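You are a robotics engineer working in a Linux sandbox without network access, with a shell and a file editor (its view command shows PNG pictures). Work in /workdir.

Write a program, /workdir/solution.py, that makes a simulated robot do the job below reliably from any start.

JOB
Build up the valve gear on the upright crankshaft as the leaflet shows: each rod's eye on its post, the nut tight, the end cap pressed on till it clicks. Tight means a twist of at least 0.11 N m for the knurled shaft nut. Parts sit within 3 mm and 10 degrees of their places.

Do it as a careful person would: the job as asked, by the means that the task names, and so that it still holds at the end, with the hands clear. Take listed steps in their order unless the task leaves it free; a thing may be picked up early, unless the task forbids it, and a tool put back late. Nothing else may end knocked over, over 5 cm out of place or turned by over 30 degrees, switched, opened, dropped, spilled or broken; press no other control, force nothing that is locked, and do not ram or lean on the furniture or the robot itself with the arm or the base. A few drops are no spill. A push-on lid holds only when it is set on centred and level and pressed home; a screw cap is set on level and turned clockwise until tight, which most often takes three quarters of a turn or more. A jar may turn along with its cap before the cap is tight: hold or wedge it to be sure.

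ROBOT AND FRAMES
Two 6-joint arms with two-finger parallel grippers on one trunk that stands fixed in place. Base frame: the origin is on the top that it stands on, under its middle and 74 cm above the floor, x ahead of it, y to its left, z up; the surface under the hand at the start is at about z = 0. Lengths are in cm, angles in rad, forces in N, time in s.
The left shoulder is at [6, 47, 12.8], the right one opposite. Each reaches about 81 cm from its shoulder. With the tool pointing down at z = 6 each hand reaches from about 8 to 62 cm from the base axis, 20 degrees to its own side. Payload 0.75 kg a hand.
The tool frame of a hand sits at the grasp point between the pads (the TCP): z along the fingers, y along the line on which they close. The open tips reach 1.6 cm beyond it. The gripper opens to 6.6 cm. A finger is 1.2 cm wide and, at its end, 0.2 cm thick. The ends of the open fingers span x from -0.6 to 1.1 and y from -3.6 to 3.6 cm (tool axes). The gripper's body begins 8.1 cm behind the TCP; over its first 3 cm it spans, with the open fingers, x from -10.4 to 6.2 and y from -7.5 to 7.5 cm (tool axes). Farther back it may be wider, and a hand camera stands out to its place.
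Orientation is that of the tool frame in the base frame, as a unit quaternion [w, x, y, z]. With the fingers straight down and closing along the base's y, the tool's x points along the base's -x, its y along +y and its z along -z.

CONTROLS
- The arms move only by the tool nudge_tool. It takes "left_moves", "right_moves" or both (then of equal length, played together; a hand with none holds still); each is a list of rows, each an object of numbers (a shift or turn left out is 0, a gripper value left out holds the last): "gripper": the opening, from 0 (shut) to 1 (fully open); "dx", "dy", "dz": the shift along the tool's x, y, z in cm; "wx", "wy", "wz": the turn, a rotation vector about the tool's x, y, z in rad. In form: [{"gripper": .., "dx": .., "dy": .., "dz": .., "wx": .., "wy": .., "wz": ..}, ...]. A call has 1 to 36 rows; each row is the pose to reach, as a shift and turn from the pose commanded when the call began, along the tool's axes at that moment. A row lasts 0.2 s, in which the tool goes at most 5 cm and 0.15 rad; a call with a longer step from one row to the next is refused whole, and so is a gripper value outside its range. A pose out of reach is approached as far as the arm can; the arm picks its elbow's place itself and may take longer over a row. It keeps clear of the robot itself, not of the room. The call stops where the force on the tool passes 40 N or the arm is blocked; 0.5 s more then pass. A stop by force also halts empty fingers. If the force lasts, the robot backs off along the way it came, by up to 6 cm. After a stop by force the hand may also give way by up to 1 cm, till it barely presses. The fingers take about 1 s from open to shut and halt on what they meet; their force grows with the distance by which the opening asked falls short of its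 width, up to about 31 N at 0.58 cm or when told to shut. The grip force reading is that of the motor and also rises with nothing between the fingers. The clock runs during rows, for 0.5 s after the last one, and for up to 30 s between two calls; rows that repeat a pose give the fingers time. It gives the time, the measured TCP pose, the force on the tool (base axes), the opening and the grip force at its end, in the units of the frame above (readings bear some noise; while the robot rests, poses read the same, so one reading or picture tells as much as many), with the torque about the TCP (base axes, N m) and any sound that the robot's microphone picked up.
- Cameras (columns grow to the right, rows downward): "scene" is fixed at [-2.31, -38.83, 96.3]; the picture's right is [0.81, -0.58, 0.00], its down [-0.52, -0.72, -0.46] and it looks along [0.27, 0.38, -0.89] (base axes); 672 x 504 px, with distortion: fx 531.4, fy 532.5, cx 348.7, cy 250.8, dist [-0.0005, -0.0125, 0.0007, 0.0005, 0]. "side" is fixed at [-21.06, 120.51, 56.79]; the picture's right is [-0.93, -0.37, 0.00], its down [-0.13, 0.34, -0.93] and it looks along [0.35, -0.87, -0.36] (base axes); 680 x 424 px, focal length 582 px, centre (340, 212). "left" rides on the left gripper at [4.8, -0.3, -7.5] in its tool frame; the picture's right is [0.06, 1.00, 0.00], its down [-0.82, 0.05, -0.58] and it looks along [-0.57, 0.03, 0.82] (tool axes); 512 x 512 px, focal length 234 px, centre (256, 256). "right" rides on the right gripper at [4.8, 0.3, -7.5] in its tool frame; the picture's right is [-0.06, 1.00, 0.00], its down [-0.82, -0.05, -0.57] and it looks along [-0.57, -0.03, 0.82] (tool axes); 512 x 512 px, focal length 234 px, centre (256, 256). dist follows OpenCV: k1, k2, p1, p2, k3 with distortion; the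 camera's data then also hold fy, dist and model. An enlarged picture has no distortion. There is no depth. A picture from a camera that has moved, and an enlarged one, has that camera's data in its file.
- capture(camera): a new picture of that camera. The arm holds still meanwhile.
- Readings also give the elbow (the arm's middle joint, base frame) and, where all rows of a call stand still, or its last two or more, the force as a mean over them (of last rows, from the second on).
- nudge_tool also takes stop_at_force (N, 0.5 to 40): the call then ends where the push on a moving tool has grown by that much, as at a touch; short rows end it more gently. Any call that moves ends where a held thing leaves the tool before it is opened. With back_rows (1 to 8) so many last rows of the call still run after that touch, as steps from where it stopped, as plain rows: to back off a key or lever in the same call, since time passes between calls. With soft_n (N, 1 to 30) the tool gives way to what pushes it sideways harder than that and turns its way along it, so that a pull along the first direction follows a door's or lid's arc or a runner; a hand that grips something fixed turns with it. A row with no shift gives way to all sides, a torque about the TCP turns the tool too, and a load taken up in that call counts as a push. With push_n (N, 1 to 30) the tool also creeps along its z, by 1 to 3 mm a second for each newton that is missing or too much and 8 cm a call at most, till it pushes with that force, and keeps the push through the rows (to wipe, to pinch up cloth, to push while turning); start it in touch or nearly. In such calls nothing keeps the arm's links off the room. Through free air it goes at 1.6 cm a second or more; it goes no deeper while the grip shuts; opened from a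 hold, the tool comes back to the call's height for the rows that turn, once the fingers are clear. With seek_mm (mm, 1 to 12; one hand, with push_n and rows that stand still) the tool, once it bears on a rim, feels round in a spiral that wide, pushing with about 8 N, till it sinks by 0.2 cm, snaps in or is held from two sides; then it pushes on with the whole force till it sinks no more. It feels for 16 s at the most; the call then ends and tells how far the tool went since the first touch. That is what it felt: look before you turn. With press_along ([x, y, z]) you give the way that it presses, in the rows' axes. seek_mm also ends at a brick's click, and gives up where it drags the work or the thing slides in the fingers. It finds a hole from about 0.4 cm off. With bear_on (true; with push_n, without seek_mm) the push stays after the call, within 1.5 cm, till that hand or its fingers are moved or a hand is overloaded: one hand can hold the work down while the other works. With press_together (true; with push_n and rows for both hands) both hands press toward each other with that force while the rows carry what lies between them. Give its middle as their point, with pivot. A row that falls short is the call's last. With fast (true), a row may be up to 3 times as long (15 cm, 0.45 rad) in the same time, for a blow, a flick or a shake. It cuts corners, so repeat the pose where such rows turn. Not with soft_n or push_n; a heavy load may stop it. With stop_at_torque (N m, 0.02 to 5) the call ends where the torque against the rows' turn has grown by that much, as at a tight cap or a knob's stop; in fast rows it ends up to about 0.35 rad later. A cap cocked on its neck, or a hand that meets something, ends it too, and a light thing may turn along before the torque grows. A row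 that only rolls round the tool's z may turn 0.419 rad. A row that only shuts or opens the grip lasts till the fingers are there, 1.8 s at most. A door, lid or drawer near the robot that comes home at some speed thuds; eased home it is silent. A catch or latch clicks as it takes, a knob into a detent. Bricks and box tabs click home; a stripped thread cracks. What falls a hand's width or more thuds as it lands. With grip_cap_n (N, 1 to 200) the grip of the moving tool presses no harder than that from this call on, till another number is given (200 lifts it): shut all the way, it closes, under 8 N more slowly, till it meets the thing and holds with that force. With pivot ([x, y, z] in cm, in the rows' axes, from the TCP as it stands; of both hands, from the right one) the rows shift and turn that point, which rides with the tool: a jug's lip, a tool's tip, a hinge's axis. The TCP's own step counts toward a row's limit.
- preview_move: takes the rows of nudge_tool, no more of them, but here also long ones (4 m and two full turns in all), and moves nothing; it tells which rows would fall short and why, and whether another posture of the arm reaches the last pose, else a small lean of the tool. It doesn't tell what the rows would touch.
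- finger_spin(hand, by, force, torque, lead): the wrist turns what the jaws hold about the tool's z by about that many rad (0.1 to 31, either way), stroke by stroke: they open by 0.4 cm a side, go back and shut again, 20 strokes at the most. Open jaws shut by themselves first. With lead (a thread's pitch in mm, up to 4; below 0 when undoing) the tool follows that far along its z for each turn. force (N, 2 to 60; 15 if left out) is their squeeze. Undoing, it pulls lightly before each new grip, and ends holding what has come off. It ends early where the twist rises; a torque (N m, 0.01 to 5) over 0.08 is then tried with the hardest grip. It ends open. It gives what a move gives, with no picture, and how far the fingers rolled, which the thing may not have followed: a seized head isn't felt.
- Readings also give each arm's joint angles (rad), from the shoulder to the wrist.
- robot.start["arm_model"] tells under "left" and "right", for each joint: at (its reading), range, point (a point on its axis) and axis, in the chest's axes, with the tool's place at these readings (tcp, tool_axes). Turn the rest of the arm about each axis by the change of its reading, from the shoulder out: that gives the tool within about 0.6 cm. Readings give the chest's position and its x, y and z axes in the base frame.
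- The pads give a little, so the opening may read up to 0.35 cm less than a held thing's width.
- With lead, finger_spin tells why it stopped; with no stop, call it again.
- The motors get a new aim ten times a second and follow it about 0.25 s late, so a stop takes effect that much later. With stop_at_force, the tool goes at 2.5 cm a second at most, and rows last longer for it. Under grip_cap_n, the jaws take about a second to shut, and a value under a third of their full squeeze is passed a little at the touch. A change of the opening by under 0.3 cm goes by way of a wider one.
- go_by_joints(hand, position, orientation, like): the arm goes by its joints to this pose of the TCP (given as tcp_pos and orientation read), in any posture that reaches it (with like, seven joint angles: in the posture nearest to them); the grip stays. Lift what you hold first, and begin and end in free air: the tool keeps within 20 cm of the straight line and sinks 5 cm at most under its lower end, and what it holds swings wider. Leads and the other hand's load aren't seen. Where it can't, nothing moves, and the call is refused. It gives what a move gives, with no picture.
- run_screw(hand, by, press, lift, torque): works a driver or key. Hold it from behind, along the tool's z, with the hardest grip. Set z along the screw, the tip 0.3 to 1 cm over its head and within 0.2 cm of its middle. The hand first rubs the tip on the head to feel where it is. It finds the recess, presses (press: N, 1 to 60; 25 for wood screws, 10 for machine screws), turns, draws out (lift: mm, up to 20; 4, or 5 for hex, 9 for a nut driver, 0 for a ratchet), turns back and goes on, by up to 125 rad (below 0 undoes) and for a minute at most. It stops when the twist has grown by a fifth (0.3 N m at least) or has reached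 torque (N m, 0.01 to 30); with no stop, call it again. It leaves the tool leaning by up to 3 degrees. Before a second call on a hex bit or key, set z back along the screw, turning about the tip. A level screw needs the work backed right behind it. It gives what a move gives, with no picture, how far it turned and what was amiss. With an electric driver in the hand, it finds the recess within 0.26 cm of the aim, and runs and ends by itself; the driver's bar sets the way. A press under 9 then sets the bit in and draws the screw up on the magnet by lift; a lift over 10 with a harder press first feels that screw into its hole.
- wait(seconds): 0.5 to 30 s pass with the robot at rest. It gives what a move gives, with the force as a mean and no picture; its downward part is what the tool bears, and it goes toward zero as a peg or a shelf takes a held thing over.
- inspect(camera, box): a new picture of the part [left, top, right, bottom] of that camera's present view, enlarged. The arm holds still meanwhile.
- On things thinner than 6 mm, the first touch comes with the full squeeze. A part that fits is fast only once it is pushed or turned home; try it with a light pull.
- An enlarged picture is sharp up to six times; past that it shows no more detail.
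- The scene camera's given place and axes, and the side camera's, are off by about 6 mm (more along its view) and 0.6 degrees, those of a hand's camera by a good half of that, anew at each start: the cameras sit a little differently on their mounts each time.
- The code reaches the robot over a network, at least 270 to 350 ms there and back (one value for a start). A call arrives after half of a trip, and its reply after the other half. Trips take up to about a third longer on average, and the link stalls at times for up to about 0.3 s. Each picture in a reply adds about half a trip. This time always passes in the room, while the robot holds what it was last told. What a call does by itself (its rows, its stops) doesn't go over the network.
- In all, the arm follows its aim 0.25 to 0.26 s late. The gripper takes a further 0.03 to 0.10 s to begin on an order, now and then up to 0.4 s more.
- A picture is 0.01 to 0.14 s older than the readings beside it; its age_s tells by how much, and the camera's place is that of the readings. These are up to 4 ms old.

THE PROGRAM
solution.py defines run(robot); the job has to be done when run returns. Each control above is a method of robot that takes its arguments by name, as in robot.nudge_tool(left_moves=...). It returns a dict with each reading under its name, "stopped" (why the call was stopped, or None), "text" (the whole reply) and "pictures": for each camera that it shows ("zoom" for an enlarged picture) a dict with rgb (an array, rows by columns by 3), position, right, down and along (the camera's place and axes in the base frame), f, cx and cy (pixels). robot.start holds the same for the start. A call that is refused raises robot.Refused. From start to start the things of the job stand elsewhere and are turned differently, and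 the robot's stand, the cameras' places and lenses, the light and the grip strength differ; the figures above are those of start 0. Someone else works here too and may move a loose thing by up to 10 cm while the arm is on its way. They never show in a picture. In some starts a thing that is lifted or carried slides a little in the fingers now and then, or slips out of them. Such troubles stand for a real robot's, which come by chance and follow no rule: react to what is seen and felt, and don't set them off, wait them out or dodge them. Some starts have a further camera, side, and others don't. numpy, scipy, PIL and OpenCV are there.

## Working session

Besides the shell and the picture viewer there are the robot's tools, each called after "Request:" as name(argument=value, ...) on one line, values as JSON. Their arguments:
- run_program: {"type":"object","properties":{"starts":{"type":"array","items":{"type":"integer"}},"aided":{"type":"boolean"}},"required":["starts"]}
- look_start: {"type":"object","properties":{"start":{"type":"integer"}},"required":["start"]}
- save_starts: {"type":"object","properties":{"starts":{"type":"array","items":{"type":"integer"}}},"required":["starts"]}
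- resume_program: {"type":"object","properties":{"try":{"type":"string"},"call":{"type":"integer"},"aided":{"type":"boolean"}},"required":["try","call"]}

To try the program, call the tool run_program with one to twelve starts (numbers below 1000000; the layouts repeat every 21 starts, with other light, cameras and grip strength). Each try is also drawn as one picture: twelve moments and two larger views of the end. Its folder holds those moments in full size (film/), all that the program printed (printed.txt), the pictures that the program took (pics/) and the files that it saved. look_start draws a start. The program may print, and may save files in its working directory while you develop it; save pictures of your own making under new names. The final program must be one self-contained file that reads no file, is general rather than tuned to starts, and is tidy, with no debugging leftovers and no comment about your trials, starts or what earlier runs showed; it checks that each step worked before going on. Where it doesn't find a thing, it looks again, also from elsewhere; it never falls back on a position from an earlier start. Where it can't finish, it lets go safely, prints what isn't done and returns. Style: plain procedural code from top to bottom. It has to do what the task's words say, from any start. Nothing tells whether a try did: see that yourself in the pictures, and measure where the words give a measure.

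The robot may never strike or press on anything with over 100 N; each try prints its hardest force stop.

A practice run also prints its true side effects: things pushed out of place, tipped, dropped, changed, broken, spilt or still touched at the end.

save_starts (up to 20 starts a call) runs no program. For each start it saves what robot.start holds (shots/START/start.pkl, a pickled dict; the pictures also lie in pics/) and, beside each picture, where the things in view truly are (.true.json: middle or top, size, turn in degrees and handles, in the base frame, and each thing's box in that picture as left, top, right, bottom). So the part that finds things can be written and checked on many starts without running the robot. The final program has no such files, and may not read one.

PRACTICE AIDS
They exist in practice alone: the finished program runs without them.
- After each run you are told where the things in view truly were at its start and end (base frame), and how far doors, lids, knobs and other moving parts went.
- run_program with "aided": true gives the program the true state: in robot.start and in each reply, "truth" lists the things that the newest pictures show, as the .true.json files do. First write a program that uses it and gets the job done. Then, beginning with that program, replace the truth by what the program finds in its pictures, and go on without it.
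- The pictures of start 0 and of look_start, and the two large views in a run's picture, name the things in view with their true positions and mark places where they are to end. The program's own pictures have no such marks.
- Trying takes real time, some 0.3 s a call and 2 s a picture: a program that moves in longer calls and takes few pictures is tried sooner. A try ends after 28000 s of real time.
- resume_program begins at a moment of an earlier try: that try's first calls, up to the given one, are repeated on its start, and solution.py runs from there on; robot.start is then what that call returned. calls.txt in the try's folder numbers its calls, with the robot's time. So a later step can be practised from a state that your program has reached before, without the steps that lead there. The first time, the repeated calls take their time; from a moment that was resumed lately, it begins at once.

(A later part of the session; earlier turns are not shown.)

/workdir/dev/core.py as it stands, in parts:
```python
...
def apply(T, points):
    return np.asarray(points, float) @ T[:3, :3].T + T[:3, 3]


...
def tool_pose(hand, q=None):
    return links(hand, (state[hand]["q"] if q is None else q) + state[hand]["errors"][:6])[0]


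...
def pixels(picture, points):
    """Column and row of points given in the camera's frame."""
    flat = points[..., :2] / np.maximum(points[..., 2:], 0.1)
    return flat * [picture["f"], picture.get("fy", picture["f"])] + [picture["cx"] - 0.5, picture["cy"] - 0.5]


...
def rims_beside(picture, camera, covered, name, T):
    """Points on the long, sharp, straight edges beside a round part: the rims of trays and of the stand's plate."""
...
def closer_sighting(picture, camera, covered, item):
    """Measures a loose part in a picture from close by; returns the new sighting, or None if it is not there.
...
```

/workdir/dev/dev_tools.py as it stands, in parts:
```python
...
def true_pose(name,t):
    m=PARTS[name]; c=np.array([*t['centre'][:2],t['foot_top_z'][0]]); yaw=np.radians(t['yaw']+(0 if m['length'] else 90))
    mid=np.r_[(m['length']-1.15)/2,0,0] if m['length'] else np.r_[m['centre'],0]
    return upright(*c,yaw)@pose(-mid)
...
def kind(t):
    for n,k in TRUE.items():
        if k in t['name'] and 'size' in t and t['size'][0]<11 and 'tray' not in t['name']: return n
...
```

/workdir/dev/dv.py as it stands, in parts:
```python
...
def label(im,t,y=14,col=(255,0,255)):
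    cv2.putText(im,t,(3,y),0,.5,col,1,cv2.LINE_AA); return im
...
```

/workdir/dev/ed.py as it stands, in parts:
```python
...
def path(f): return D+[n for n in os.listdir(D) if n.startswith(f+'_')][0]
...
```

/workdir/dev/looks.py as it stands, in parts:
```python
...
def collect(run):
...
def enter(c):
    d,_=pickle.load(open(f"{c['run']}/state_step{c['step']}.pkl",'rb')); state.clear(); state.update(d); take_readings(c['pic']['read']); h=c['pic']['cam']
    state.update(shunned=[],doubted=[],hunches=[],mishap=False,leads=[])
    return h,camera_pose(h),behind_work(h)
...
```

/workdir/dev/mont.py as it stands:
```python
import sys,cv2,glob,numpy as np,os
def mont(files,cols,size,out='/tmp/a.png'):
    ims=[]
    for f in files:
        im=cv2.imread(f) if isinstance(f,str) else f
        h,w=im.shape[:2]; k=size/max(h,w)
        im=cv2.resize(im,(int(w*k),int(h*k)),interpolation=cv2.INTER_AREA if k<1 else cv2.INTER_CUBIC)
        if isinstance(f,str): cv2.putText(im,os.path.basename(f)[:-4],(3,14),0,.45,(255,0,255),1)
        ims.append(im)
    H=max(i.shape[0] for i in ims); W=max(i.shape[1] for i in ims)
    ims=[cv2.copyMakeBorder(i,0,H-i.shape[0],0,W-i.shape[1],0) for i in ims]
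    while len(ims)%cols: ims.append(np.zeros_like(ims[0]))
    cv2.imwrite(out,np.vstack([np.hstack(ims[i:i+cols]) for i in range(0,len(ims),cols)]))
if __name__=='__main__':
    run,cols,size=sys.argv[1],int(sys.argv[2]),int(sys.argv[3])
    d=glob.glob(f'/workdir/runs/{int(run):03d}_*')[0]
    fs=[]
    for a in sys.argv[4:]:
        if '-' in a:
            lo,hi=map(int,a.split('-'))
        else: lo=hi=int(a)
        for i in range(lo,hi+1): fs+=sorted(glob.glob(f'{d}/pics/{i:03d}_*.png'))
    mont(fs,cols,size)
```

Request:
run_program(starts=[22,210], aided=true)

```text
start 22: the program ran to its end; ended at 1407 s after 766 calls; force stops 0; side effects: none; picture: runs/021_start22/film.png
truly, at the start (base frame, cm): bronze bearing bush middle [53.9, 15.4, 0.6], turned 16.0 degrees; bright eccentric sheave middle [15.1, 24.7, 0.6], turned -87.0 degrees; bronze strap rod middle [31.7, 21.6, 0.9], turned -25.0 degrees; black eccentric sheave middle [47.8, 9.7, 0.6], turned -19.0 degrees; bronze strap rod middle [35.0, 33.7, 0.9], turned -90.0 degrees; flanged steel collar middle [14.6, -33.2, 0.6], turned -149.0 degrees; brass pump sheave middle [28.7, -11.7, 1.0], turned 71.0 degrees; green pump rod middle [42.0, 34.4, 0.9], turned -90.0 degrees; flanged steel collar middle [44.4, 2.3, 0.6], turned -114.0 degrees; solid flywheel middle [42.2, -39.5, 0.7], turned -123.0 degrees; black drive coupling middle [43.6, -12.4, 0.9], turned -72.0 degrees; knurled shaft nut middle [18.6, -2.5, 0.6], turned -101.0 degrees; domed end cap middle [48.5, -15.8, 0.8], turned -169.0 degrees; crankshaft stand middle [30.5, 4.5, 9.8], turned -90.0 degrees; shallow grey tray middle [35.0, -21.5, 0.7], turned -90.0 degrees; shallow red tray middle [35.0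, 30.5, 0.7], turned -90.0 degrees
truly, at the end (base frame, cm): bright eccentric sheave middle [29.0, 4.9, 9.8], turned -91.0 degrees; bronze strap rod middle [29.0, 1.0, 11.1], turned -90.0 degrees; black eccentric sheave middle [29.0, 4.1, 11.0], turned -89.0 degrees; bronze strap rod middle [29.0, 7.9, 9.9], turned 90.0 degrees; flanged steel collar middle [29.0, 4.5, 12.2], turned 132.0 degrees; brass pump sheave middle [29.4, 4.5, 13.3], turned -91.0 degrees; green pump rod middle [31.8, 4.5, 13.4], turned 0.0 degrees; flanged steel collar middle [29.0, 4.5, 14.5], turned -137.0 degrees; solid flywheel middle [29.0, 4.5, 15.7], turned -91.0 degrees; black drive coupling middle [29.0, 4.5, 16.9], turned -90.0 degrees; knurled shaft nut middle [29.0, 4.5, 18.1], turned -140.0 degrees; domed end cap middle [29.0, 4.5, 19.7], turned 124.0 degrees; shallow red tray middle [35.0, 30.5, 0.7], turned -90.0 degrees; yellow duster middle [56.2, 37.5, 1.9], its own corners [[65.4, 43.7, 1.5], [64.6, 33.0, 0.3], [45.4, 31.5, 0.6], [60.3, 47.5, 1.5]], 30% lying open; blue sock middle [40.0, 52.0, 0.3], its own corners (two of the hem, then the upper outer ends) [[21.9, 56.3, 0.6], [39.3, 43.5, 0.2], [59.4, 53.4, 0.3], [55.6, 60.0, 0.6]], the middle of its top edge [37.2, 53.1, 0.2], 100% lying open; shallow grey tray middle [35.0, -21.5, 0.7], turned -90.0 degrees
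wall 2288 cpu 251

start 210: the program ran to its end; ended at 1246 s after 546 calls; force stops 0; side effects: gear astern rod was dropped, not set down; gear astern was dropped, not set down; gear ahead was dropped, not set down; picture: runs/021_start210/film.png
truly, at the start (base frame, cm): bronze bearing bush middle [20.5, 36.0, 0.6], turned -38.0 degrees; bright eccentric sheave middle [44.0, 5.9, 0.6], turned 143.0 degrees; bronze strap rod middle [56.6, 24.0, 0.5], turned 31.0 degrees; black eccentric sheave middle [26.9, 26.6, 1.0], turned -104.0 degrees; bronze strap rod middle [34.8, 42.4, 0.9], turned -96.0 degrees; flanged steel collar middle [47.2, 15.3, 0.6], turned 73.0 degrees; brass pump sheave middle [47.4, -31.8, 0.6], turned 73.0 degrees; green pump rod middle [42.0, 39.4, 0.9], turned -90.0 degrees; flanged steel collar middle [13.4, -2.5, 0.6], turned 62.0 degrees; solid flywheel middle [17.7, -25.8, 0.7], turned -89.0 degrees; black drive coupling middle [49.0, -0.4, 0.5], turned 126.0 degrees; knurled shaft nut middle [25.4, -10.0, 1.0], turned -91.0 degrees; domed end cap middle [39.9, -17.4, 1.2], turned -143.0 degrees; shallow grey tray middle [35.0, -16.5, 0.7], turned -90.0 degrees; crankshaft stand middle [30.5, 9.5, 9.8], turned -90.0 degrees; valve gear leaflet middle [62.8, -7.6, 13.3], turned -91.0 degrees
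truly, at the end (base frame, cm): bronze bearing bush middle [30.5, 6.6, 8.6], turned 29.0 degrees; bright eccentric sheave middle [30.6, 7.0, 9.8], turned -95.0 degrees; bronze strap rod middle [30.8, 9.9, 9.9], turned 86.0 degrees; black eccentric sheave middle [18.1, 34.2, 0.6], turned 114.0 degrees; bronze strap rod middle [11.7, 1.7, 0.5], turned -177.0 degrees; flanged steel collar middle [47.2, 15.3, 0.6], turned 73.0 degrees; brass pump sheave middle [47.4, -31.8, 0.6], turned 73.0 degrees; green pump rod middle [42.1, 39.3, 0.9], turned -90.0 degrees; flanged steel collar middle [13.4, -2.5, 0.6], turned 62.0 degrees; solid flywheel middle [17.7, -25.8, 0.7], turned -89.0 degrees; black drive coupling middle [49.0, -0.4, 0.5], turned 126.0 degrees; knurled shaft nut middle [25.2, -9.7, 1.0], turned -93.0 degrees; domed end cap middle [39.9, -17.4, 1.2], turned -143.0 degrees; shallow red tray middle [35.1, 35.5, 0.7], turned -90.0 degrees; yellow duster middle [56.2, 42.4, 1.9], its own corners [[65.4, 48.7, 1.5], [64.7, 38.0, 0.3], [45.5, 36.4, 0.5], [60.3, 52.4, 1.5]], 30% lying open; blue sock middle [40.0, 56.9, 0.3], its own corners (two of the hem, then the upper outer ends) [[21.9, 61.3, 0.6], [39.4, 48.5, 0.2], [59.4, 58.4, 0.3], [55.7, 65.0, 0.6]], the middle of its top edge [37.2, 58.1, 0.2], 100% lying open
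wall 1650 cpu 351
```

```bash
cd /workdir; cat runs/021_start210/out.txt | cut -c1-240 | head -230
```

```text
[0] stand score 0.85
[0] fingers left 0.86
[3] sight left 0.83
[3] misfits [0. 0.]
[5] sight left 0.84
[5] misfits [0. 1. 1.]
[7] sight left 0.83
[7] misfits [0. 1. 1. 1.]
[10] sight left 0.84
[10] misfits [0. 2. 2. 1. 1.]
[12] sight left 0.82
[12] misfits [0. 3. 3. 1. 1. 4.]
[15] sight left 0.84
[15] misfits [ 0.  4.  4.  0.  1.  6. 15.]
[15] fingers right 0.86
[19] sight right 0.85
[19] misfits [ 0.  4.  4.  0.  1.  6. 15.  0.  0.]
[21] sight right 0.85
[21] misfits [ 0.  4.  4.  1.  1.  6. 15.  0.  0.  0.]
[23] sight right 0.84
[23] misfits [ 0.  4.  4.  1.  1.  6. 15.  0.  1.  1.  1.]
[26] sight right 0.84
[26] misfits [ 0.  4.  3.  1.  1.  6. 16.  0.  1.  2.  2.  3.]
[29] sight right 0.83
[29] misfits [ 0.  4.  3.  1.  1.  6. 16.  0.  1.  1.  1.  4.  2.]
[29] stand [28.603  9.536  0.   ] 0.0035738582984347375
[60] loose [('flywheel', 1.09), ('brass sheave', 0.71), ('coupling', 0.81), ('cap', 0.75), ('collar', 0.91), ('nut', 0.94), ('bright sheave', 0.79), ('collar', 0.92), ('bronze rod', 0.68), ('bright sheave', 0.84), ('bush', 0.9), ('bronze ro
[60] CHECKPOINT step0 call 60 t 141.2
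[62] look bush 0.90 [-0.071 -0.045 -0.354  0.002  0.004  0.001]
[64] look bush 0.84 [-0.01   0.003 -0.015  0.002  0.    -0.   ]
[64] take bush left direct True [19.854 35.92  -0.119] tilt 0.00 lean 0.00 gap 0.93 
[70] at grasp [ 0.058 -0.095  0.051]
[71] width 2.46 32.5
[77] DROP bush [25.165 23.749 16.045] [([24.8, 19.9, 1.3], 1.0, 136)]
[77] TROUBLE practice drop
[79] LOST bush [25.165 23.745 16.044] 0.0 [([24.8, 19.9, 1.3], 1.0, 136)]
[84] stand  0.83 [ 0.007  0.002  0.166 -0.001  0.004  0.   ]
[86] hunch bush [24.265 19.845] 0.72 0.72 2.43
[86] hunch bush [31.465 10.945] -0.00 -0.15 2.78
[86] hunch bush [27.565 18.645] 0.04 -0.11 0.15
[86] hunch bush [25.265 23.245] -0.10 -0.10 0.05
[86] hunch bush [28.765 18.645] 0.10 -0.05 2.60
[86] hunch bush [26.565 24.245] 0.04 0.04 0.67
[89] posture bush 0.75 2.39
[90] take bush left direct False [24.238 20.291  1.715] tilt 2.39 lean 0.30 gap 1.00 [([24.8, 19.9, 1.3], 1.0, 136)]
[97] at grasp [ 0.162 -0.049  0.234]
[98] width 2.46 33.1
[105] set down bush 2.62 1.42 [15.404  7.937  5.215] [-0.033  0.029 -0.632] False
[113] posture bush 0.90 0.05
[113] look bush 0.91 [-0.058 -0.111  0.149  0.     0.009  0.001]
[115] posture bush 0.85 0.03
[115] look bush 0.72 [ 0.033  0.043 -0.112  0.002  0.003 -0.   ]
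[116] take bush left direct True [14.066  8.105  0.078] tilt 0.00 lean 0.00 gap 1.00 [([14.5, 8.3, 0.6], 67.0, 0)]
[119] at grasp [ 0.009  0.115 -0.099]
[120] width 2.49 33.0
[124] held bush 0.83 [-0.01  -0.017  0.145 -0.013  0.012  0.001]
[125] stand  0.84 [ 0.02  -0.022  0.053 -0.     0.003  0.001]
[127] peck 19.65 [0 0 0] [ 0.131 -0.092 18.448] [-4.2, 7.2, -3.2]
[131] peck 17.1 [0 0 0] [ 0.027 -0.029 16.412] [-2.4, 3.0, 2.3]
[133] bottom [ 0.011 -0.051  2.123] [1.3, -2.9, 9.0]
[135] seat bush 0.84 [ 0.044 -0.074  0.001 -0.004  0.006  0.   ]
[136] DONE 0 bush
[136] CHECKPOINT step1 call 136 t 284.9
[140] posture bright sheave 0.79 0.01
[140] look black sheave 0.90 [ 0.145 -0.043  0.094  0.007 -0.011 -3.012]
[144] posture bright sheave 0.65 0.01
[144] look bright sheave 0.73 [ 0.456  0.086 -0.03  -0.009 -0.002 -0.029]
[145] take bright sheave left direct True [43.255  6.15  -0.107] tilt 0.00 lean 0.00 gap 1.00 [([44.0, 5.9, 0.6], 143.0, 0)]
[148] at grasp [-0.067  0.023 -0.02 ]
[149] width 2.69 33.0
[155] DROP bright sheave [35.355  6.283 17.965] [([38.2, 5.5, 1.3], 136.0, 27)]
[155] TROUBLE practice drop
[157] LOST bright sheave [35.353  6.288 18.006] 0.0 [([38.2, 5.5, 1.3], 136.0, 27)]
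[162] stand  0.84 [ 0.02  -0.029  0.043 -0.004  0.002 -0.003]
[165] posture brass sheave 0.74 0.01
[165] look brass sheave 0.85 [ 0.082 -0.086 -0.122 -0.008 -0.003  0.203]
[168] hunch bright sheave [37.453  5.588] 0.48 0.48 0.46
[168] hunch bright sheave [50.053 -8.212] 0.13 -0.02 1.59
[168] hunch bright sheave [43.353 -4.012] 0.01 -0.14 3.05
[168] hunch bright sheave [29.553  8.788] 0.06 0.06 1.20
[168] hunch bright sheave [25.253 -4.512] 0.04 0.04 1.20
[168] hunch bright sheave [36.653 -4.012] 0.02 -0.13 0.01
[171] posture bright sheave 0.61 0.48
[171] TROUBLE no clear way for the left arm
[171] TROUBLE no clear way for the left arm
[175] posture bright sheave 0.65 0.48
[176] take bright sheave left direct False [37.621  5.127  0.696] tilt 0.48 lean 0.25 gap 0.38 [([38.2, 5.5, 1.3], 136.0, 27)]
[179] at grasp [0.067 0.034 0.098]
[180] width 3.36 33.4
[182] held bright sheave 0.84 [-0.256  0.726 -0.1   -0.002  0.013 -2.515]
[188] set down bright sheave 0.23 0.01 [18.004  1.988  1.777] [ 0.071 -0.013  0.097] True
[194] posture bright sheave 0.71 0.01
[194] look bright sheave 0.77 [-0.318 -0.236 -0.126  0.007  0.     0.024]
[195] take bright sheave left direct True [18.712  1.897  0.074] tilt 0.00 lean 0.00 gap 1.00 [([18.8, 2.0, 0.6], 20.0, 0)]
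[198] at grasp [-0.043 -0.016  0.031]
[199] width 2.69 33.2
[203] held bright sheave 0.84 [0.023 0.004 0.023 0.005 0.001 0.013]
[204] stand  0.83 [ 0.041 -0.015  0.058 -0.001 -0.     0.001]
[207] peck 19.65 [0 0 0] [ 0.067 -0.239 18.725] [-2.6, 5.3, -1.4]
[210] peck 17.1 [0 0 0] [ 0.011 -0.043 16.224] [-3.7, 7.6, -1.9]
[213] bottom [ 0.02  -0.119  1.028] [-0.3, 0.7, 8.8]
[215] seat bright sheave 0.82 [-0.006 -0.099 -0.048  0.001  0.002 -0.005]
[216] DONE 1 bright sheave
[216] CHECKPOINT step2 call 216 t 444.1
[219] look bronze rod 0.87 [ 0.118  0.07   0.111 -0.001 -0.001 -0.001]
[220] take bronze rod left direct True [34.381 45.382  0.323] tilt 0.00 lean 0.00 gap 1.00 [([56.6, 24.0, 0.5], 31.0, 0), ([34.8, 42.4, 0.9], -96.0, 0)]
[223] at grasp [ 0.054 -0.073  0.068]
[224] width 1.01 33.0
[230] DROP bronze rod [27.202 23.113 20.513] [([56.6, 24.0, 0.5], 31.0, 0), ([28.5, 27.1, 1.9], 77.0, 167)]
[230] TROUBLE practice drop
[232] LOST bronze rod [27.152 23.084 20.533] 0.0 [([56.6, 24.0, 0.5], 31.0, 0), ([28.5, 27.1, 1.9], 77.0, 167)]
[236] stand  0.83 [ 0.002 -0.01   0.023 -0.     0.003 -0.   ]
[239] look bronze rod 0.87 [-0.141 -0.071 -0.152  0.004 -0.021 -0.001]
[240] take bronze rod left direct True [53.436 22.6   -0.094] tilt 0.00 lean 0.00 gap 1.00 [([56.6, 24.0, 0.5], 31.0, 0), ([28.5, 27.1, 1.9], 77.0, 167)]
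[247] at grasp [-0.026  0.01  -0.123]
[248] width 1.01 33.0
[252] held bronze rod 0.85 [ 0.003  0.004  0.157  0.007 -0.005  0.001]
[253] stand  0.84 [-0.035 -0.055  0.076 -0.     0.001 -0.001]
[255] held bronze rod 0.83 [-0.003 -0.003 -0.005  0.001  0.003  0.001]
[258] peck 10.6 [0 0 0] [-0.025 -0.062  9.518] [-2.3, 4.6, -0.2]
[258] bottom [-0.025 -0.062  0.118] [-2.3, 4.6, -0.2]
[260] seat bronze rod 0.83 [-0.09   0.032  0.037 -0.001 -0.018 -0.002]
[261] DONE 2 bronze rod
[261] CHECKPOINT step3 call 261 t 520.6
[265] posture black sheave 0.70 0.00
[265] look black sheave 0.83 [ 0.062  0.013 -0.088  0.006  0.008 -0.002]
[266] take black sheave left direct True [26.485 26.927  0.254] tilt 0.00 lean 0.00 gap 0.24 [([26.9, 26.6, 1.0], -105.0, 0)]
[268] TROUBLE a fingertip lands on something beside the black sheave
[272] posture black sheave 0.29 0.01
[272] look black sheave 0.72 [ 0.005 -0.01   0.062 -0.003  0.005  0.034]
[273] take black sheave left direct True [26.487 26.916  0.316] tilt 0.00 lean 0.00 gap 0.03 [([27.0, 26.6, 1.0], -105.0, 0)]
[277] at grasp [ 0.051 -0.065  0.083]
[278] width 2.69 33.4
[284] DROP black sheave [28.13  20.491 18.512] [([18.1, 34.2, 0.6], 114.0, 180)]
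[284] TROUBLE practice drop
[286] LOST black sheave [28.14  20.481 18.522] 0.0 [([18.1, 34.2, 0.6], 114.0, 180)]
[291] stand  0.83 [-0.005  0.046  0.033 -0.002  0.003  0.001]
[294] hunch black sheave [26.24  26.881] 0.76 0.61 0.08
[294] hunch black sheave [31.34  11.381] -0.03 -0.03 2.71
[294] hunch black sheave [25.84  18.781] 0.21 0.21 2.52
[294] hunch black sheave [34.04  18.781] 0.20 0.20 2.48
[294] hunch black sheave [32.34  22.881] 0.00 -0.15 2.83
[294] hunch black sheave [31.14  22.881] 0.22 0.07 2.71
[296] posture black sheave 0.52 0.46
[298] posture black sheave 0.68 0.32
[301] posture black sheave 0.48 0.17
[302] take black sheave left direct False [26.291 27.     0.343] tilt 0.17 lean 0.45 gap 0.53 [([18.1, 34.2, 0.6], 114.0, 180)]
[307] at grasp [ 0.003 -0.014  0.041]
[308] width 3.58 32.7
[310] held black sheave 0.42 [-0.215 -0.139 -0.033 -0.042  0.07   0.678]
[311] TROUBLE the left arm was stopped: stopped in row 9 (left hand): the held thing left the tool; the commanded pose is now the measured one
[313] LOST black sheave [23.123 18.876  9.713] 0.0 [([18.1, 34.2, 0.6], 114.0, 180)]
[317] hunch black sheave [20.323 16.976] 0.71 0.71 0.06
[317] hunch black sheave [23.523 15.276] 0.02 -0.13 2.22
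[317] hunch black sheave [34.023  8.576] 0.04 0.04 2.94
[317] hunch black sheave [37.523  4.876] -0.01 -0.01 2.83
[317] hunch black sheave [22.623 29.576] -0.02 -0.02 2.56
[317] hunch black sheave [32.423 22.776] -0.01 -0.16 2.58
[320] posture black sheave 0.52 0.14
[323] posture black sheave 0.68 0.25
[326] posture black sheave 0.53 0.08
[326] look brass sheave 0.46 [-0.272 -0.056  0.663  0.127 -0.24  -1.203]
[329] hunch black sheave [20.323 17.476] 0.45 0.30 0.10
[329] hunch black sheave [23.223 15.376] 0.10 -0.05 2.87
[329] hunch black sheave [31.223 12.576] 0.09 0.09 3.00
[329] hunch black sheave [46.323 32.076] 0.12 -0.03 3.02
[329] hunch black sheave [46.323 37.076] 0.10 -0.05 1.95
[329] hunch black sheave [46.323 27.076] 0.05 -0.10 1.57
[332] posture black sheave 0.50 0.09
[332] look bright sheave 0.47 [-0.288 -0.103  0.54  -0.049  0.019 -2.212]
[334] hunch black sheave [20.223 16.876] 0.63 0.48 0.32
[334] hunch black sheave [23.423 15.276] 0.22 0.07 1.33
[334] hunch black sheave [26.823 23.176] 0.08 -0.07 2.91
[334] hunch black sheave [22.223 25.676] 0.11 -0.04 2.78
[334] hunch black sheave [22.323 28.876] -0.07 -0.22 0.06
[334] hunch black sheave [10.023 37.176] 0.01 -0.14 2.42
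[336] posture black sheave 0.53 0.12
[336] look bright sheave 0.45 [-0.173  0.142  0.965  0.21   0.279 -2.129]
[338] posture bright sheave 0.94 3.14
[340] hunch black sheave [20.323 16.776] 0.71 0.56 0.20
[340] hunch black sheave [23.623 15.376] 0.07 -0.08 2.92
[340] hunch black sheave [ 2.123 -1.024] -0.05 -0.05 1.52
[340] hunch black sheave [27.823 -3.824] 0.01 0.01 0.47
[340] hunch black sheave [24.223 24.376] 0.19 0.04 1.45
[340] hunch black sheave [29.723  5.876] 0.15 0.15 2.13
[343] posture black sheave 0.51 0.12
[345] posture black sheave 0.65 0.25
[348] posture black sheave 0.57 0.32
[351] posture black sheave 0.46 0.11
[351] look black sheave 0.40 [ 0.013 -0.034  0.184 -0.038 -0.301  0.107]
[351] GONE black sheave [20.333 16.953  0.904] 0.6227767
[354] hunch black sheave [20.333 16.853] 0.72 0.42 0.09
[354] hunch black sheave [23.533 15.253] 0.02 -0.13 2.30
[354] hunch black sheave [34.533 15.553] 0.03 0.03 3.02
[354] hunch black sheave [34.833  9.353] 0.07 -0.08 2.79
[354] hunch black sheave [26.133 11.353] 0.15 0.15 1.04
[354] hunch black sheave [30.333  2.853] 0.10 -0.05 2.50
[357] posture black sheave 0.52 0.12
[358] take black sheave left direct False [20.126 17.069  0.286] tilt 0.12 lean 0.00 gap 1.00 [([18.1, 34.2, 0.6], 114.0, 180)]
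[363] at grasp [-0.053 -0.063 -0.049]
[364] width 3.58 32.8
[366] held black sheave 0.40 [ 0.535 -0.197 -0.048 -0.116  0.017 -2.567]
[372] set down black sheave -0.12 0.02 [14.208  4.363  1.702] [-0.169  0.     0.029] False
[378] hunch black sheave [13.6  3.4] 0.71 0.71 0.17
[378] hunch black sheave [ 2.4 -1.1] -0.14 -0.14 2.36
[378] hunch black sheave [10.2  4.1] 0.21 0.06 1.82
[378] hunch black sheave [26.3 12.1] 0.01 0.01 1.50
[378] hunch black sheave [-0.6 -1.3] -0.09 -0.09 2.99
[378] hunch black sheave [ 5.8 -9.7] -0.01 -0.16 2.98
[382] posture black sheave 0.45 0.02
[382] look black sheave 0.49 [-0.368 -0.805  0.149  0.197  0.04   2.419]
[387] posture black sheave 0.47 0.18
[388] take black sheave left direct False [13.361  3.347 -0.5  ] tilt 0.18 lean 0.00 gap 1.00 [([18.1, 34.2, 0.6], 114.0, 180)]
[390] TROUBLE a fingertip lands on something beside the black sheave
[396] posture black sheave 0.58 0.07
[396] look black sheave 0.46 [ 0.342 -0.416  0.347  0.203  0.19  -2.897]
[402] posture black sheave 0.57 0.09
[402] look black sheave 0.56 [-0.336 -0.177  0.472  0.025  0.022  2.121]
[403] take black sheave left direct True [14.023  3.235  0.342] tilt 0.00 lean 0.00 gap 1.00 [([18.1, 34.2, 0.6], 114.0, 180)]
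[407] at grasp [-0.069 -0.115  0.09 ]
[408] width 3.56 32.5
[408] TROUBLE the fingers did not close on the black sheave
[409] TROUBLE the left arm was stopped: stopped in row 6 (left hand): the held thing left the tool; the commanded pose is now the measured one
[414] posture black sheave 0.66 0.32
[419] posture black sheave 0.53 0.14
[420] take black sheave right direct False [13.715  3.253  0.043] tilt 0.14 lean 0.00 gap 1.00 [([18.1, 34.2, 0.6], 114.0, 180)]
[423] TROUBLE a fingertip lands on something beside the black sheave
[429] posture black sheave 0.67 0.34
[430] take black sheave left direct False [14.035  2.115  0.169] tilt 0.34 lean 0.00 gap 1.00 [([18.1, 34.2, 0.6], 114.0, 180)]
[433] TROUBLE a fingertip lands on something beside the black sheave
```

```bash
cd /workdir; grep -E "TROUBLE|LOST|GONE|UNREACHABLE|MOVED|REFUSED|Not done|shaft |Traceback|set down|hunch|posture|take |CHECKP" runs/021_start22/out.txt | cut -c1-200; grep -h -E "^\[[0-9]+\] CHECKPOINT step12" runs/020*/out.txt
```

```text
[57] CHECKPOINT step0 call 57 t 121.0
[59] take bush left direct True [54.213 15.583  0.054] tilt 0.00 lean 0.00 gap 1.00 
[84] CHECKPOINT step1 call 84 t 170.1
[88] GONE bright sheave [15.4   24.707  0.618] 0.8381308660861484
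[99] posture bright sheave 0.69 0.01
[100] take bright sheave left direct True [ 9.68  29.228 -0.008] tilt 0.00 lean 0.00 gap 1.00 [([9.3, 29.6, 0.6], -76.0, 0)]
[107] TROUBLE the left arm was stopped: stopped in row 1 (left hand): the held thing left the tool; the commanded pose is now the measured one
[109] LOST bright sheave [ 9.661 29.098  5.225] 0.0 [([10.0, 29.0, 0.6], -80.0, 0)]
[119] posture bright sheave 0.74 0.01
[120] take bright sheave left direct True [10.297 28.629 -0.028] tilt 0.00 lean 0.00 gap 1.00 [([10.0, 29.0, 0.6], -80.0, 0)]
[140] CHECKPOINT step2 call 140 t 268.0
[144] take bronze rod left direct True [29.304 22.975  0.507] tilt 0.00 lean 0.00 gap 1.00 [([31.7, 21.6, 0.9], -25.0, 0), ([35.0, 33.7, 0.9], -90.0, 0)]
[150] TROUBLE the left arm was stopped: stopped in row 1 (left hand): the held thing left the tool; the commanded pose is now the measured one
[152] LOST bronze rod [29.415 22.9    5.577] 0.0 [([32.7, 21.3, 0.9], -24.0, 0), ([35.0, 33.7, 0.9], -90.0, 0)]
[161] take bronze rod left direct True [35.137 36.836  0.361] tilt 0.00 lean 0.00 gap 1.00 [([32.7, 21.3, 0.9], -24.0, 0), ([35.0, 33.7, 0.9], -90.0, 0)]
[185] CHECKPOINT step3 call 185 t 336.5
[189] posture black sheave 0.72 0.01
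[190] take black sheave left direct True [47.769 10.018 -0.   ] tilt 0.00 lean 0.00 gap 1.00 [([47.8, 9.7, 0.6], -19.0, 0)]
[214] CHECKPOINT step4 call 214 t 385.5
[220] take bronze rod left direct True [30.222 22.601  0.425] tilt 0.00 lean 0.00 gap 1.00 [([32.7, 21.3, 0.9], -24.0, 0), ([29.0, 7.9, 9.9], 90.0, 0)]
[245] CHECKPOINT step5 call 245 t 440.6
[249] posture collar 0.88 0.00
[250] take collar right direct False [ 15.037 -33.032  -0.093] tilt 0.00 lean 0.45 gap 1.00 [([14.6, -33.2, 0.6], -149.0, 0), ([44.4, 2.3, 0.6], -114.0, 0)]
[261] set down collar -0.45 0.00 [14.367  1.408  1.863] [ 0.095  0.103 -0.135] True
[269] posture collar 0.78 0.01
[270] take collar left direct True [13.7    1.769  0.054] tilt 0.00 lean 0.00 gap 1.00 [([13.3, 1.8, 0.6], 112.0, 0), ([44.4, 2.3, 0.6], -114.0, 0)]
[292] CHECKPOINT step6 call 292 t 522.9
[296] posture brass sheave 0.71 0.01
[297] take brass sheave right direct False [ 29.533 -11.646   0.414] tilt 0.00 lean 0.00 gap 1.00 [([28.7, -11.7, 1.0], 71.0, 0)]
[307] set down brass sheave 0.00 0.00 [13.665 -6.217  1.948] [ 0.046  0.123 -0.087] True
[314] posture brass sheave 0.66 0.01
[315] take brass sheave left direct True [14.145 -5.806  0.159] tilt 0.00 lean 0.00 gap 1.00 [([13.7, -6.1, 0.6], -172.0, 0)]
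[341] CHECKPOINT step7 call 341 t 609.1
[345] take green rod left direct True [42.169 36.801  0.506] tilt 0.00 lean 0.00 gap 1.00 [([42.0, 34.4, 0.9], -90.0, 0)]
[365] CHECKPOINT step8 call 365 t 649.9
[369] posture collar 0.75 0.01
[370] take collar right direct False [44.893  2.532 -0.015] tilt 0.00 lean 0.25 gap 1.00 [([29.0, 4.5, 12.2], 132.0, 0), ([44.4, 2.3, 0.6], -114.0, 0)]
[383] set down collar 0.25 0.00 [18.081  8.071  2.065] [ 0.072 -0.063 -0.131] True
[391] posture collar 0.77 0.02
[392] take collar left direct True [17.893  7.8    0.006] tilt 0.00 lean 0.00 gap 1.00 [([29.0, 4.5, 12.2], 132.0, 0), ([17.5, 7.8, 0.6], -155.0, 0)]
[416] CHECKPOINT step9 call 416 t 742.8
[420] posture flywheel 0.82 0.01
[422] posture flywheel 0.82 0.02
[424] posture flywheel 0.93 0.02
[426] posture flywheel 0.85 0.02
[427] take flywheel right direct False [ 42.519 -39.363   0.08 ] tilt 0.00 lean 0.30 gap 0.64 [([42.2, -39.5, 0.7], -123.0, 0)]
[432] TROUBLE the fingers did not close on the flywheel
[437] posture flywheel 0.14 0.02
[440] posture flywheel 0.88 0.01
[441] take flywheel right direct False [ 40.34  -40.306   0.064] tilt 0.00 lean 0.30 gap 0.17 [([40.0, -40.4, 0.7], -124.0, 0)]
[446] TROUBLE the fingers did not close on the flywheel
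[451] posture flywheel 0.22 0.74
[451] GONE flywheel [ 40.34  -40.306   0.764] 1.1402835198552124
[455] posture flywheel 0.80 0.01
[456] take flywheel right direct False [ 38.397 -41.628   0.126] tilt 0.00 lean 0.00 gap 1.00 [([38.0, -41.8, 0.7], -116.0, 0)]
[467] set down flywheel -0.00 0.00 [13.821  6.267  2.124] [0.106 0.    0.195] True
[475] posture flywheel 0.88 0.02
[477] posture flywheel 0.85 0.01
[478] take flywheel left direct False [14.042  5.773  0.044] tilt 0.00 lean 0.30 gap 0.39 [([13.6, 5.8, 0.7], 47.0, 0)]
[488] set down flywheel -0.24 0.18 [18.026 15.413  2.773] [-0.027 -0.075 -0.094] True
[492] posture flywheel 0.83 0.01
[495] posture flywheel 0.86 0.01
[498] posture flywheel 0.84 0.01
[500] posture flywheel 0.84 0.02
[501] take flywheel left direct False [17.959 15.96  -0.053] tilt 0.00 lean 0.30 gap 0.41 [([17.6, 15.9, 0.7], 1.0, 0)]
[507] TROUBLE the fingers did not close on the flywheel
[512] posture flywheel 0.27 0.22
[513] take flywheel left direct False [17.726 14.079  1.045] tilt 0.22 lean 0.15 gap 0.42 [([16.7, 13.1, 0.7], -9.0, 0)]
[517] TROUBLE the fingers did not close on the flywheel
[524] posture flywheel 0.41 0.28
[525] take flywheel right direct False [15.593 13.816  0.345] tilt 0.28 lean 0.45 gap 0.38 [([14.6, 14.0, 0.7], -9.0, 0)]
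[532] TROUBLE the fingers did not close on the flywheel
[536] posture flywheel 0.78 0.02
[541] posture flywheel 0.86 0.01
[542] take flywheel left direct True [15.88  15.871 -0.001] tilt 0.00 lean 0.00 gap -0.71 [([15.6, 16.0, 0.7], -8.0, 0)]
[562] CHECKPOINT step10 call 562 t 1049.5
[565] posture coupling 0.76 0.00
[566] take coupling right direct False [ 43.972 -12.28    0.492] tilt 0.00 lean 0.00 gap 0.26 [([43.6, -12.4, 0.9], -72.0, 0)]
[576] set down coupling 0.00 0.00 [ 9.99  -8.031  1.809] [-0.021  0.044 -0.029] True
[582] posture coupling 0.79 0.00
[583] take coupling left direct True [10.027 -8.154  0.214] tilt 0.00 lean 0.00 gap 1.00 [([9.6, -8.1, 0.5], 85.0, 0)]
[604] CHECKPOINT step11 call 604 t 1135.1
[609] posture nut 0.66 0.01
[612] posture nut 0.77 0.02
[613] take nut left direct True [19.036 -2.627  0.358] tilt 0.00 lean 0.00 gap 1.00 [([18.6, -2.5, 0.6], -101.0, 0)]
[717] CHECKPOINT step12 call 717 t 1317.0
[721] posture cap 0.75 0.05
[722] take cap right direct False [ 48.843 -15.684   0.13 ] tilt 0.00 lean 0.00 gap 0.32 [([48.5, -15.8, 0.8], -169.0, 0)]
[732] set down cap 0.03 0.01 [13.971  4.427  1.757] [0.021 0.137 0.09 ] True
[740] posture cap 0.68 0.04
[741] take cap left direct True [13.915  3.891  0.226] tilt 0.00 lean 0.00 gap 1.00 [([13.5, 4.0, 0.8], 99.0, 0)]
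[757] TROUBLE the cap is not on its seat
[763] shaft cap 0.79 (array([ 0.093, -0.05 ,  0.193,  0.013,  0.01 ,  0.031]), [0.78, 0.79, 0.78], [([29.0, 4.5, 19.7], 124.0, 0)])
[626] CHECKPOINT step12 call 626 t 1096.2
[588] CHECKPOINT step12 call 588 t 987.1
[574] CHECKPOINT step12 call 574 t 964.2
[557] CHECKPOINT step12 call 557 t 900.1
[605] CHECKPOINT step12 call 605 t 1029.4
[537] CHECKPOINT step12 call 537 t 880.8
[543] CHECKPOINT step12 call 543 t 932.2
[548] CHECKPOINT step12 call 548 t 950.4
[590] CHECKPOINT step12 call 590 t 999.9
```

```bash
cd /workdir; cat runs/021_start210/out.txt | cut -c1-200 | tail -n +231 | grep -v hunch; sed -n '/CHECKPOINT step9/,/CHECKPOINT step10/p' runs/021_start22/out.txt | cut -c1-200; sed -n '/CHECKPOINT step12/,$p' runs/021_start22/out.txt | cut -c1-200
```

```text
[440] posture black sheave 0.54 0.06
[440] look brass sheave 0.47 [ 0.031 -1.089  0.322 -0.304 -0.21   1.148]
[448] posture black sheave 0.46 0.07
[448] look black sheave 0.47 [ 0.258 -0.59   0.064  0.009  0.067 -2.19 ]
[449] take black sheave left direct False [14.053  2.468  0.399] tilt 0.00 lean 0.30 gap 0.25 [([18.1, 34.2, 0.6], 114.0, 180)]
[456] at grasp [-0.094 -0.25   0.228]
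[457] width 0.0 25.5
[457] TROUBLE the fingers did not close on the black sheave
[462] posture black sheave 0.59 0.14
[465] posture black sheave 0.43 3.12
[470] posture black sheave 0.64 0.10
[470] look black sheave 0.40 [ 0.086  0.055  0.58  -0.471 -3.084  0.091]
[470] GONE black sheave [14.44   1.735  0.888] 0.48173362
[484] posture black sheave 0.60 0.03
[484] look bright sheave 0.58 [ 0.321 -0.508 -0.082 -0.055  0.062  1.843]
[501] UNREACHABLE black sheave [29.78   6.411  2.898]
[504] UNREACHABLE black sheave [30.683  5.653  3.259]
[535] posture black sheave 0.32 2.41
[538] posture black sheave 0.31 2.36
[539] take black sheave right direct False [ 24.945 -10.013   1.839] tilt 2.36 lean 0.70 gap 1.00 [([18.1, 34.2, 0.6], 114.0, 180)]
[542] at grasp [0.035 0.022 0.063]
[543] width 2.13 32.8
[543] TROUBLE the fingers did not close on the black sheave
[543] Not done, because the fingers did not close on the black sheave: black sheave, bronze rod, collar, brass sheave, green rod, collar, flywheel, coupling, nut, cap.
[416] CHECKPOINT step9 call 416 t 742.8
[420] posture flywheel 0.82 0.01
[420] look flywheel 0.93 [ 0.067  0.007  0.067  0.002 -0.006  0.013]
[422] posture flywheel 0.82 0.02
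[422] look flywheel 0.91 [ 0.037  0.02   0.021 -0.     0.    -0.026]
[424] posture flywheel 0.93 0.02
[424] look flywheel 0.95 [-0.073  0.056 -0.059  0.001 -0.003  0.028]
[426] posture flywheel 0.85 0.02
[426] look flywheel 0.94 [-0.018 -0.031  0.03   0.009 -0.004 -0.023]
[427] take flywheel right direct False [ 42.519 -39.363   0.08 ] tilt 0.00 lean 0.30 gap 0.64 [([42.2, -39.5, 0.7], -123.0, 0)]
[431] at grasp [0.048 0.013 0.005]
[432] width 0.67 32.6
[432] TROUBLE the fingers did not close on the flywheel
[437] posture flywheel 0.14 0.02
[437] look flywheel 0.93 [-1.242 -1.972  0.094  0.001  0.001 -0.006]
[440] posture flywheel 0.88 0.01
[440] look flywheel 0.94 [-0.049 -0.019 -0.11   0.005 -0.006 -0.005]
[441] take flywheel right direct False [ 40.34  -40.306   0.064] tilt 0.00 lean 0.30 gap 0.17 [([40.0, -40.4, 0.7], -124.0, 0)]
[445] at grasp [ 0.058 -0.002  0.002]
[446] width 0.7 13.6
[446] TROUBLE the fingers did not close on the flywheel
[451] posture flywheel 0.22 0.74
[451] GONE flywheel [ 40.34  -40.306   0.764] 1.1402835198552124
[455] posture flywheel 0.80 0.01
[455] look flywheel 0.93 [ 0.069 -0.022  0.199  0.006 -0.002 -0.083]
[456] take flywheel right direct False [ 38.397 -41.628   0.126] tilt 0.00 lean 0.00 gap 1.00 [([38.0, -41.8, 0.7], -116.0, 0)]
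[460] at grasp [ 0.011 -0.049  0.082]
[461] width 5.63 32.7
[463] held flywheel 0.84 [-0.018 -0.016 -0.122 -0.    -0.004  0.014]
[467] set down flywheel -0.00 0.00 [13.821  6.267  2.124] [0.106 0.    0.195] True
[475] posture flywheel 0.88 0.02
[475] look flywheel 0.94 [-0.194  0.12  -0.121  0.004  0.004 -0.027]
[477] posture flywheel 0.85 0.01
[477] look flywheel 0.94 [ 0.012  0.024 -0.035  0.007 -0.003 -0.031]
[478] take flywheel left direct False [14.042  5.773  0.044] tilt 0.00 lean 0.30 gap 0.39 [([13.6, 5.8, 0.7], 47.0, 0)]
[481] at grasp [ 0.084 -0.062 -0.032]
[482] width 5.73 32.4
[484] held flywheel 0.84 [ 0.09   0.015  0.113  0.009 -0.003  0.01 ]
[488] set down flywheel -0.24 0.18 [18.026 15.413  2.773] [-0.027 -0.075 -0.094] True
[492] posture flywheel 0.83 0.01
[492] look flywheel 0.94 [-0.123 -0.088 -0.301 -0.     0.004  0.022]
[495] posture flywheel 0.86 0.01
[495] look flywheel 0.94 [ 0.032 -0.043  0.092  0.001  0.002  0.018]
[498] posture flywheel 0.84 0.01
[498] look flywheel 0.96 [-0.025  0.09   0.009 -0.     0.003 -0.019]
[500] posture flywheel 0.84 0.02
[500] look flywheel 0.95 [ 0.077 -0.047 -0.053  0.006 -0.002 -0.025]
[501] take flywheel left direct False [17.959 15.96  -0.053] tilt 0.00 lean 0.30 gap 0.41 [([17.6, 15.9, 0.7], 1.0, 0)]
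[506] at grasp [-0.053  0.102 -0.079]
[507] width 0.0 23.1
[507] TROUBLE the fingers did not close on the flywheel
[512] posture flywheel 0.27 0.22
[513] take flywheel left direct False [17.726 14.079  1.045] tilt 0.22 lean 0.15 gap 0.42 [([16.7, 13.1, 0.7], -9.0, 0)]
[516] at grasp [ 0.073 -0.006 -0.025]
[517] width 0.0 26.1
[517] TROUBLE the fingers did not close on the flywheel
[524] posture flywheel 0.41 0.28
[525] take flywheel right direct False [15.593 13.816  0.345] tilt 0.28 lean 0.45 gap 0.38 [([14.6, 14.0, 0.7], -9.0, 0)]
[531] at grasp [0.053 0.028 0.023]
[532] width 0.26 0.0
[532] TROUBLE the fingers did not close on the flywheel
[536] posture flywheel 0.78 0.02
[536] look flywheel 0.94 [ 0.336 -2.373 -0.434  0.174 -0.236 -1.442]
[541] posture flywheel 0.86 0.01
[541] look flywheel 0.94 [-0.292  0.102  0.22   0.002  0.005 -0.001]
[542] take flywheel left direct True [15.88  15.871 -0.001] tilt 0.00 lean 0.00 gap -0.71 [([15.6, 16.0, 0.7], -8.0, 0)]
[545] at grasp [ 0.064 -0.042 -0.004]
[546] width 5.63 32.9
[550] held flywheel 0.83 [ 0.048  0.061  0.065  0.008 -0.001  0.019]
[551] stand  0.81 [ 0.031 -0.039  0.068  0.001 -0.    -0.008]
[555] peck 19.65 [0 0 0] [ 0.142 -0.243 18.527] [-4.9, 11.1, -6.1]
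[557] peck 17.1 [0 0 0] [ 0.05  -0.061 16.455] [-4.7, 8.5, 0.2]
[559] bottom [ 0.054 -0.087  0.004] [3.4, -6.4, 7.6]
[561] seat flywheel 0.81 [ 0.081 -0.077  0.009  0.001  0.002  0.002]
[562] DONE 9 flywheel
[562] CHECKPOINT step10 call 562 t 1049.5
[717] CHECKPOINT step12 call 717 t 1317.0
[721] posture cap 0.75 0.05
[721] look cap 0.79 [-0.076 -0.077 -0.096 -0.007  0.003 -0.   ]
[722] take cap right direct False [ 48.843 -15.684   0.13 ] tilt 0.00 lean 0.00 gap 0.32 [([48.5, -15.8, 0.8], -169.0, 0)]
[725] at grasp [-0.087 -0.015 -0.061]
[726] width 1.5 33.3
[728] held cap 0.78 [ 0.169  0.034  0.189  0.005 -0.026  0.002]
[732] set down cap 0.03 0.01 [13.971  4.427  1.757] [0.021 0.137 0.09 ] True
[740] posture cap 0.68 0.04
[740] look cap 0.79 [ 0.109 -0.089  0.026  0.001 -0.005  1.572]
[741] take cap left direct True [13.915  3.891  0.226] tilt 0.00 lean 0.00 gap 1.00 [([13.5, 4.0, 0.8], 99.0, 0)]
[744] at grasp [ 0.036 -0.02   0.03 ]
[745] width 1.5 33.2
[749] held cap 0.82 [-0.017  0.062 -0.003  0.001  0.008 -0.001]
[750] stand  0.82 [ 0.081 -0.056  0.15  -0.001  0.002 -0.   ]
[753] peck 19.65 [0 0 0] [ 0.088 -0.108 19.13 ] [-2.2, 3.6, 3.6]
[754] push [ 0.08  -0.099  0.27 ] [6.3, -12.3, 9.2] None
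[755] push [ 0.114 -0.079  0.138] [4.4, -7.0, 16.3] snap
[755] bottom [ 0.114 -0.079  0.138] [4.4, -7.0, 16.3]
[757] seat cap 0.44 [ 0.208  0.2    0.221 -0.026 -0.014  0.   ]
[757] TROUBLE the cap is not on its seat
[761] stand  0.78 [-0.001 -0.052  0.069 -0.001 -0.002  0.   ]
[763] shaft cap 0.79 (array([ 0.093, -0.05 ,  0.193,  0.013,  0.01 ,  0.031]), [0.78, 0.79, 0.78], [([29.0, 4.5, 19.7], 124.0, 0)])
[764] DONE 12 cap
```

```bash
cd /workdir; cat > /tmp/rv.py <<'EOF'
import sys; sys.path.insert(0,'/workdir/dev')
from dv import *
import core, harness, looks, dev_tools
core.note=lambda *a,**k:0
run=sys.argv[1]; want=[int(a) for a in sys.argv[3:]]; name=sys.argv[2]
C=[c for c in looks.collect('/workdir/runs/'+run) if c['n'] in want]; ims=[]
for c in C:
    h,cam,cov=looks.enter(c); pic=dict(c['pic']); tp=tool_pose(h); g=tp[:3,3]+tp[:3,2]*6
    t=min([t for t in pic['truth'] if dev_tools.kind(t)==name],key=lambda t:norm(np.array(t['centre'][:2])-g[:2]))
    it=closer_sighting(pic,cam,cov,dict(name=name,pose=dev_tools.true_pose(name,t)))
    im=pic['rgb'][:,:,::-1].copy()
    if it:
        for p in pixels(pic,apply(inv(cam),rims_beside(pic,cam,cov,name,it['pose']))): cv2.circle(im,tuple(int(v) for v in p),3,(255,0,255),-1)
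    ims.append(label(cv2.resize(im,(400,400)),str(c['n'])))
mont(ims,4,400)
EOF
timeout 300 python3 /tmp/rv.py 021_start22 flywheel 420 422 424 426 475 477 492 495 498 500 536 541
```

```text
(no output)
```

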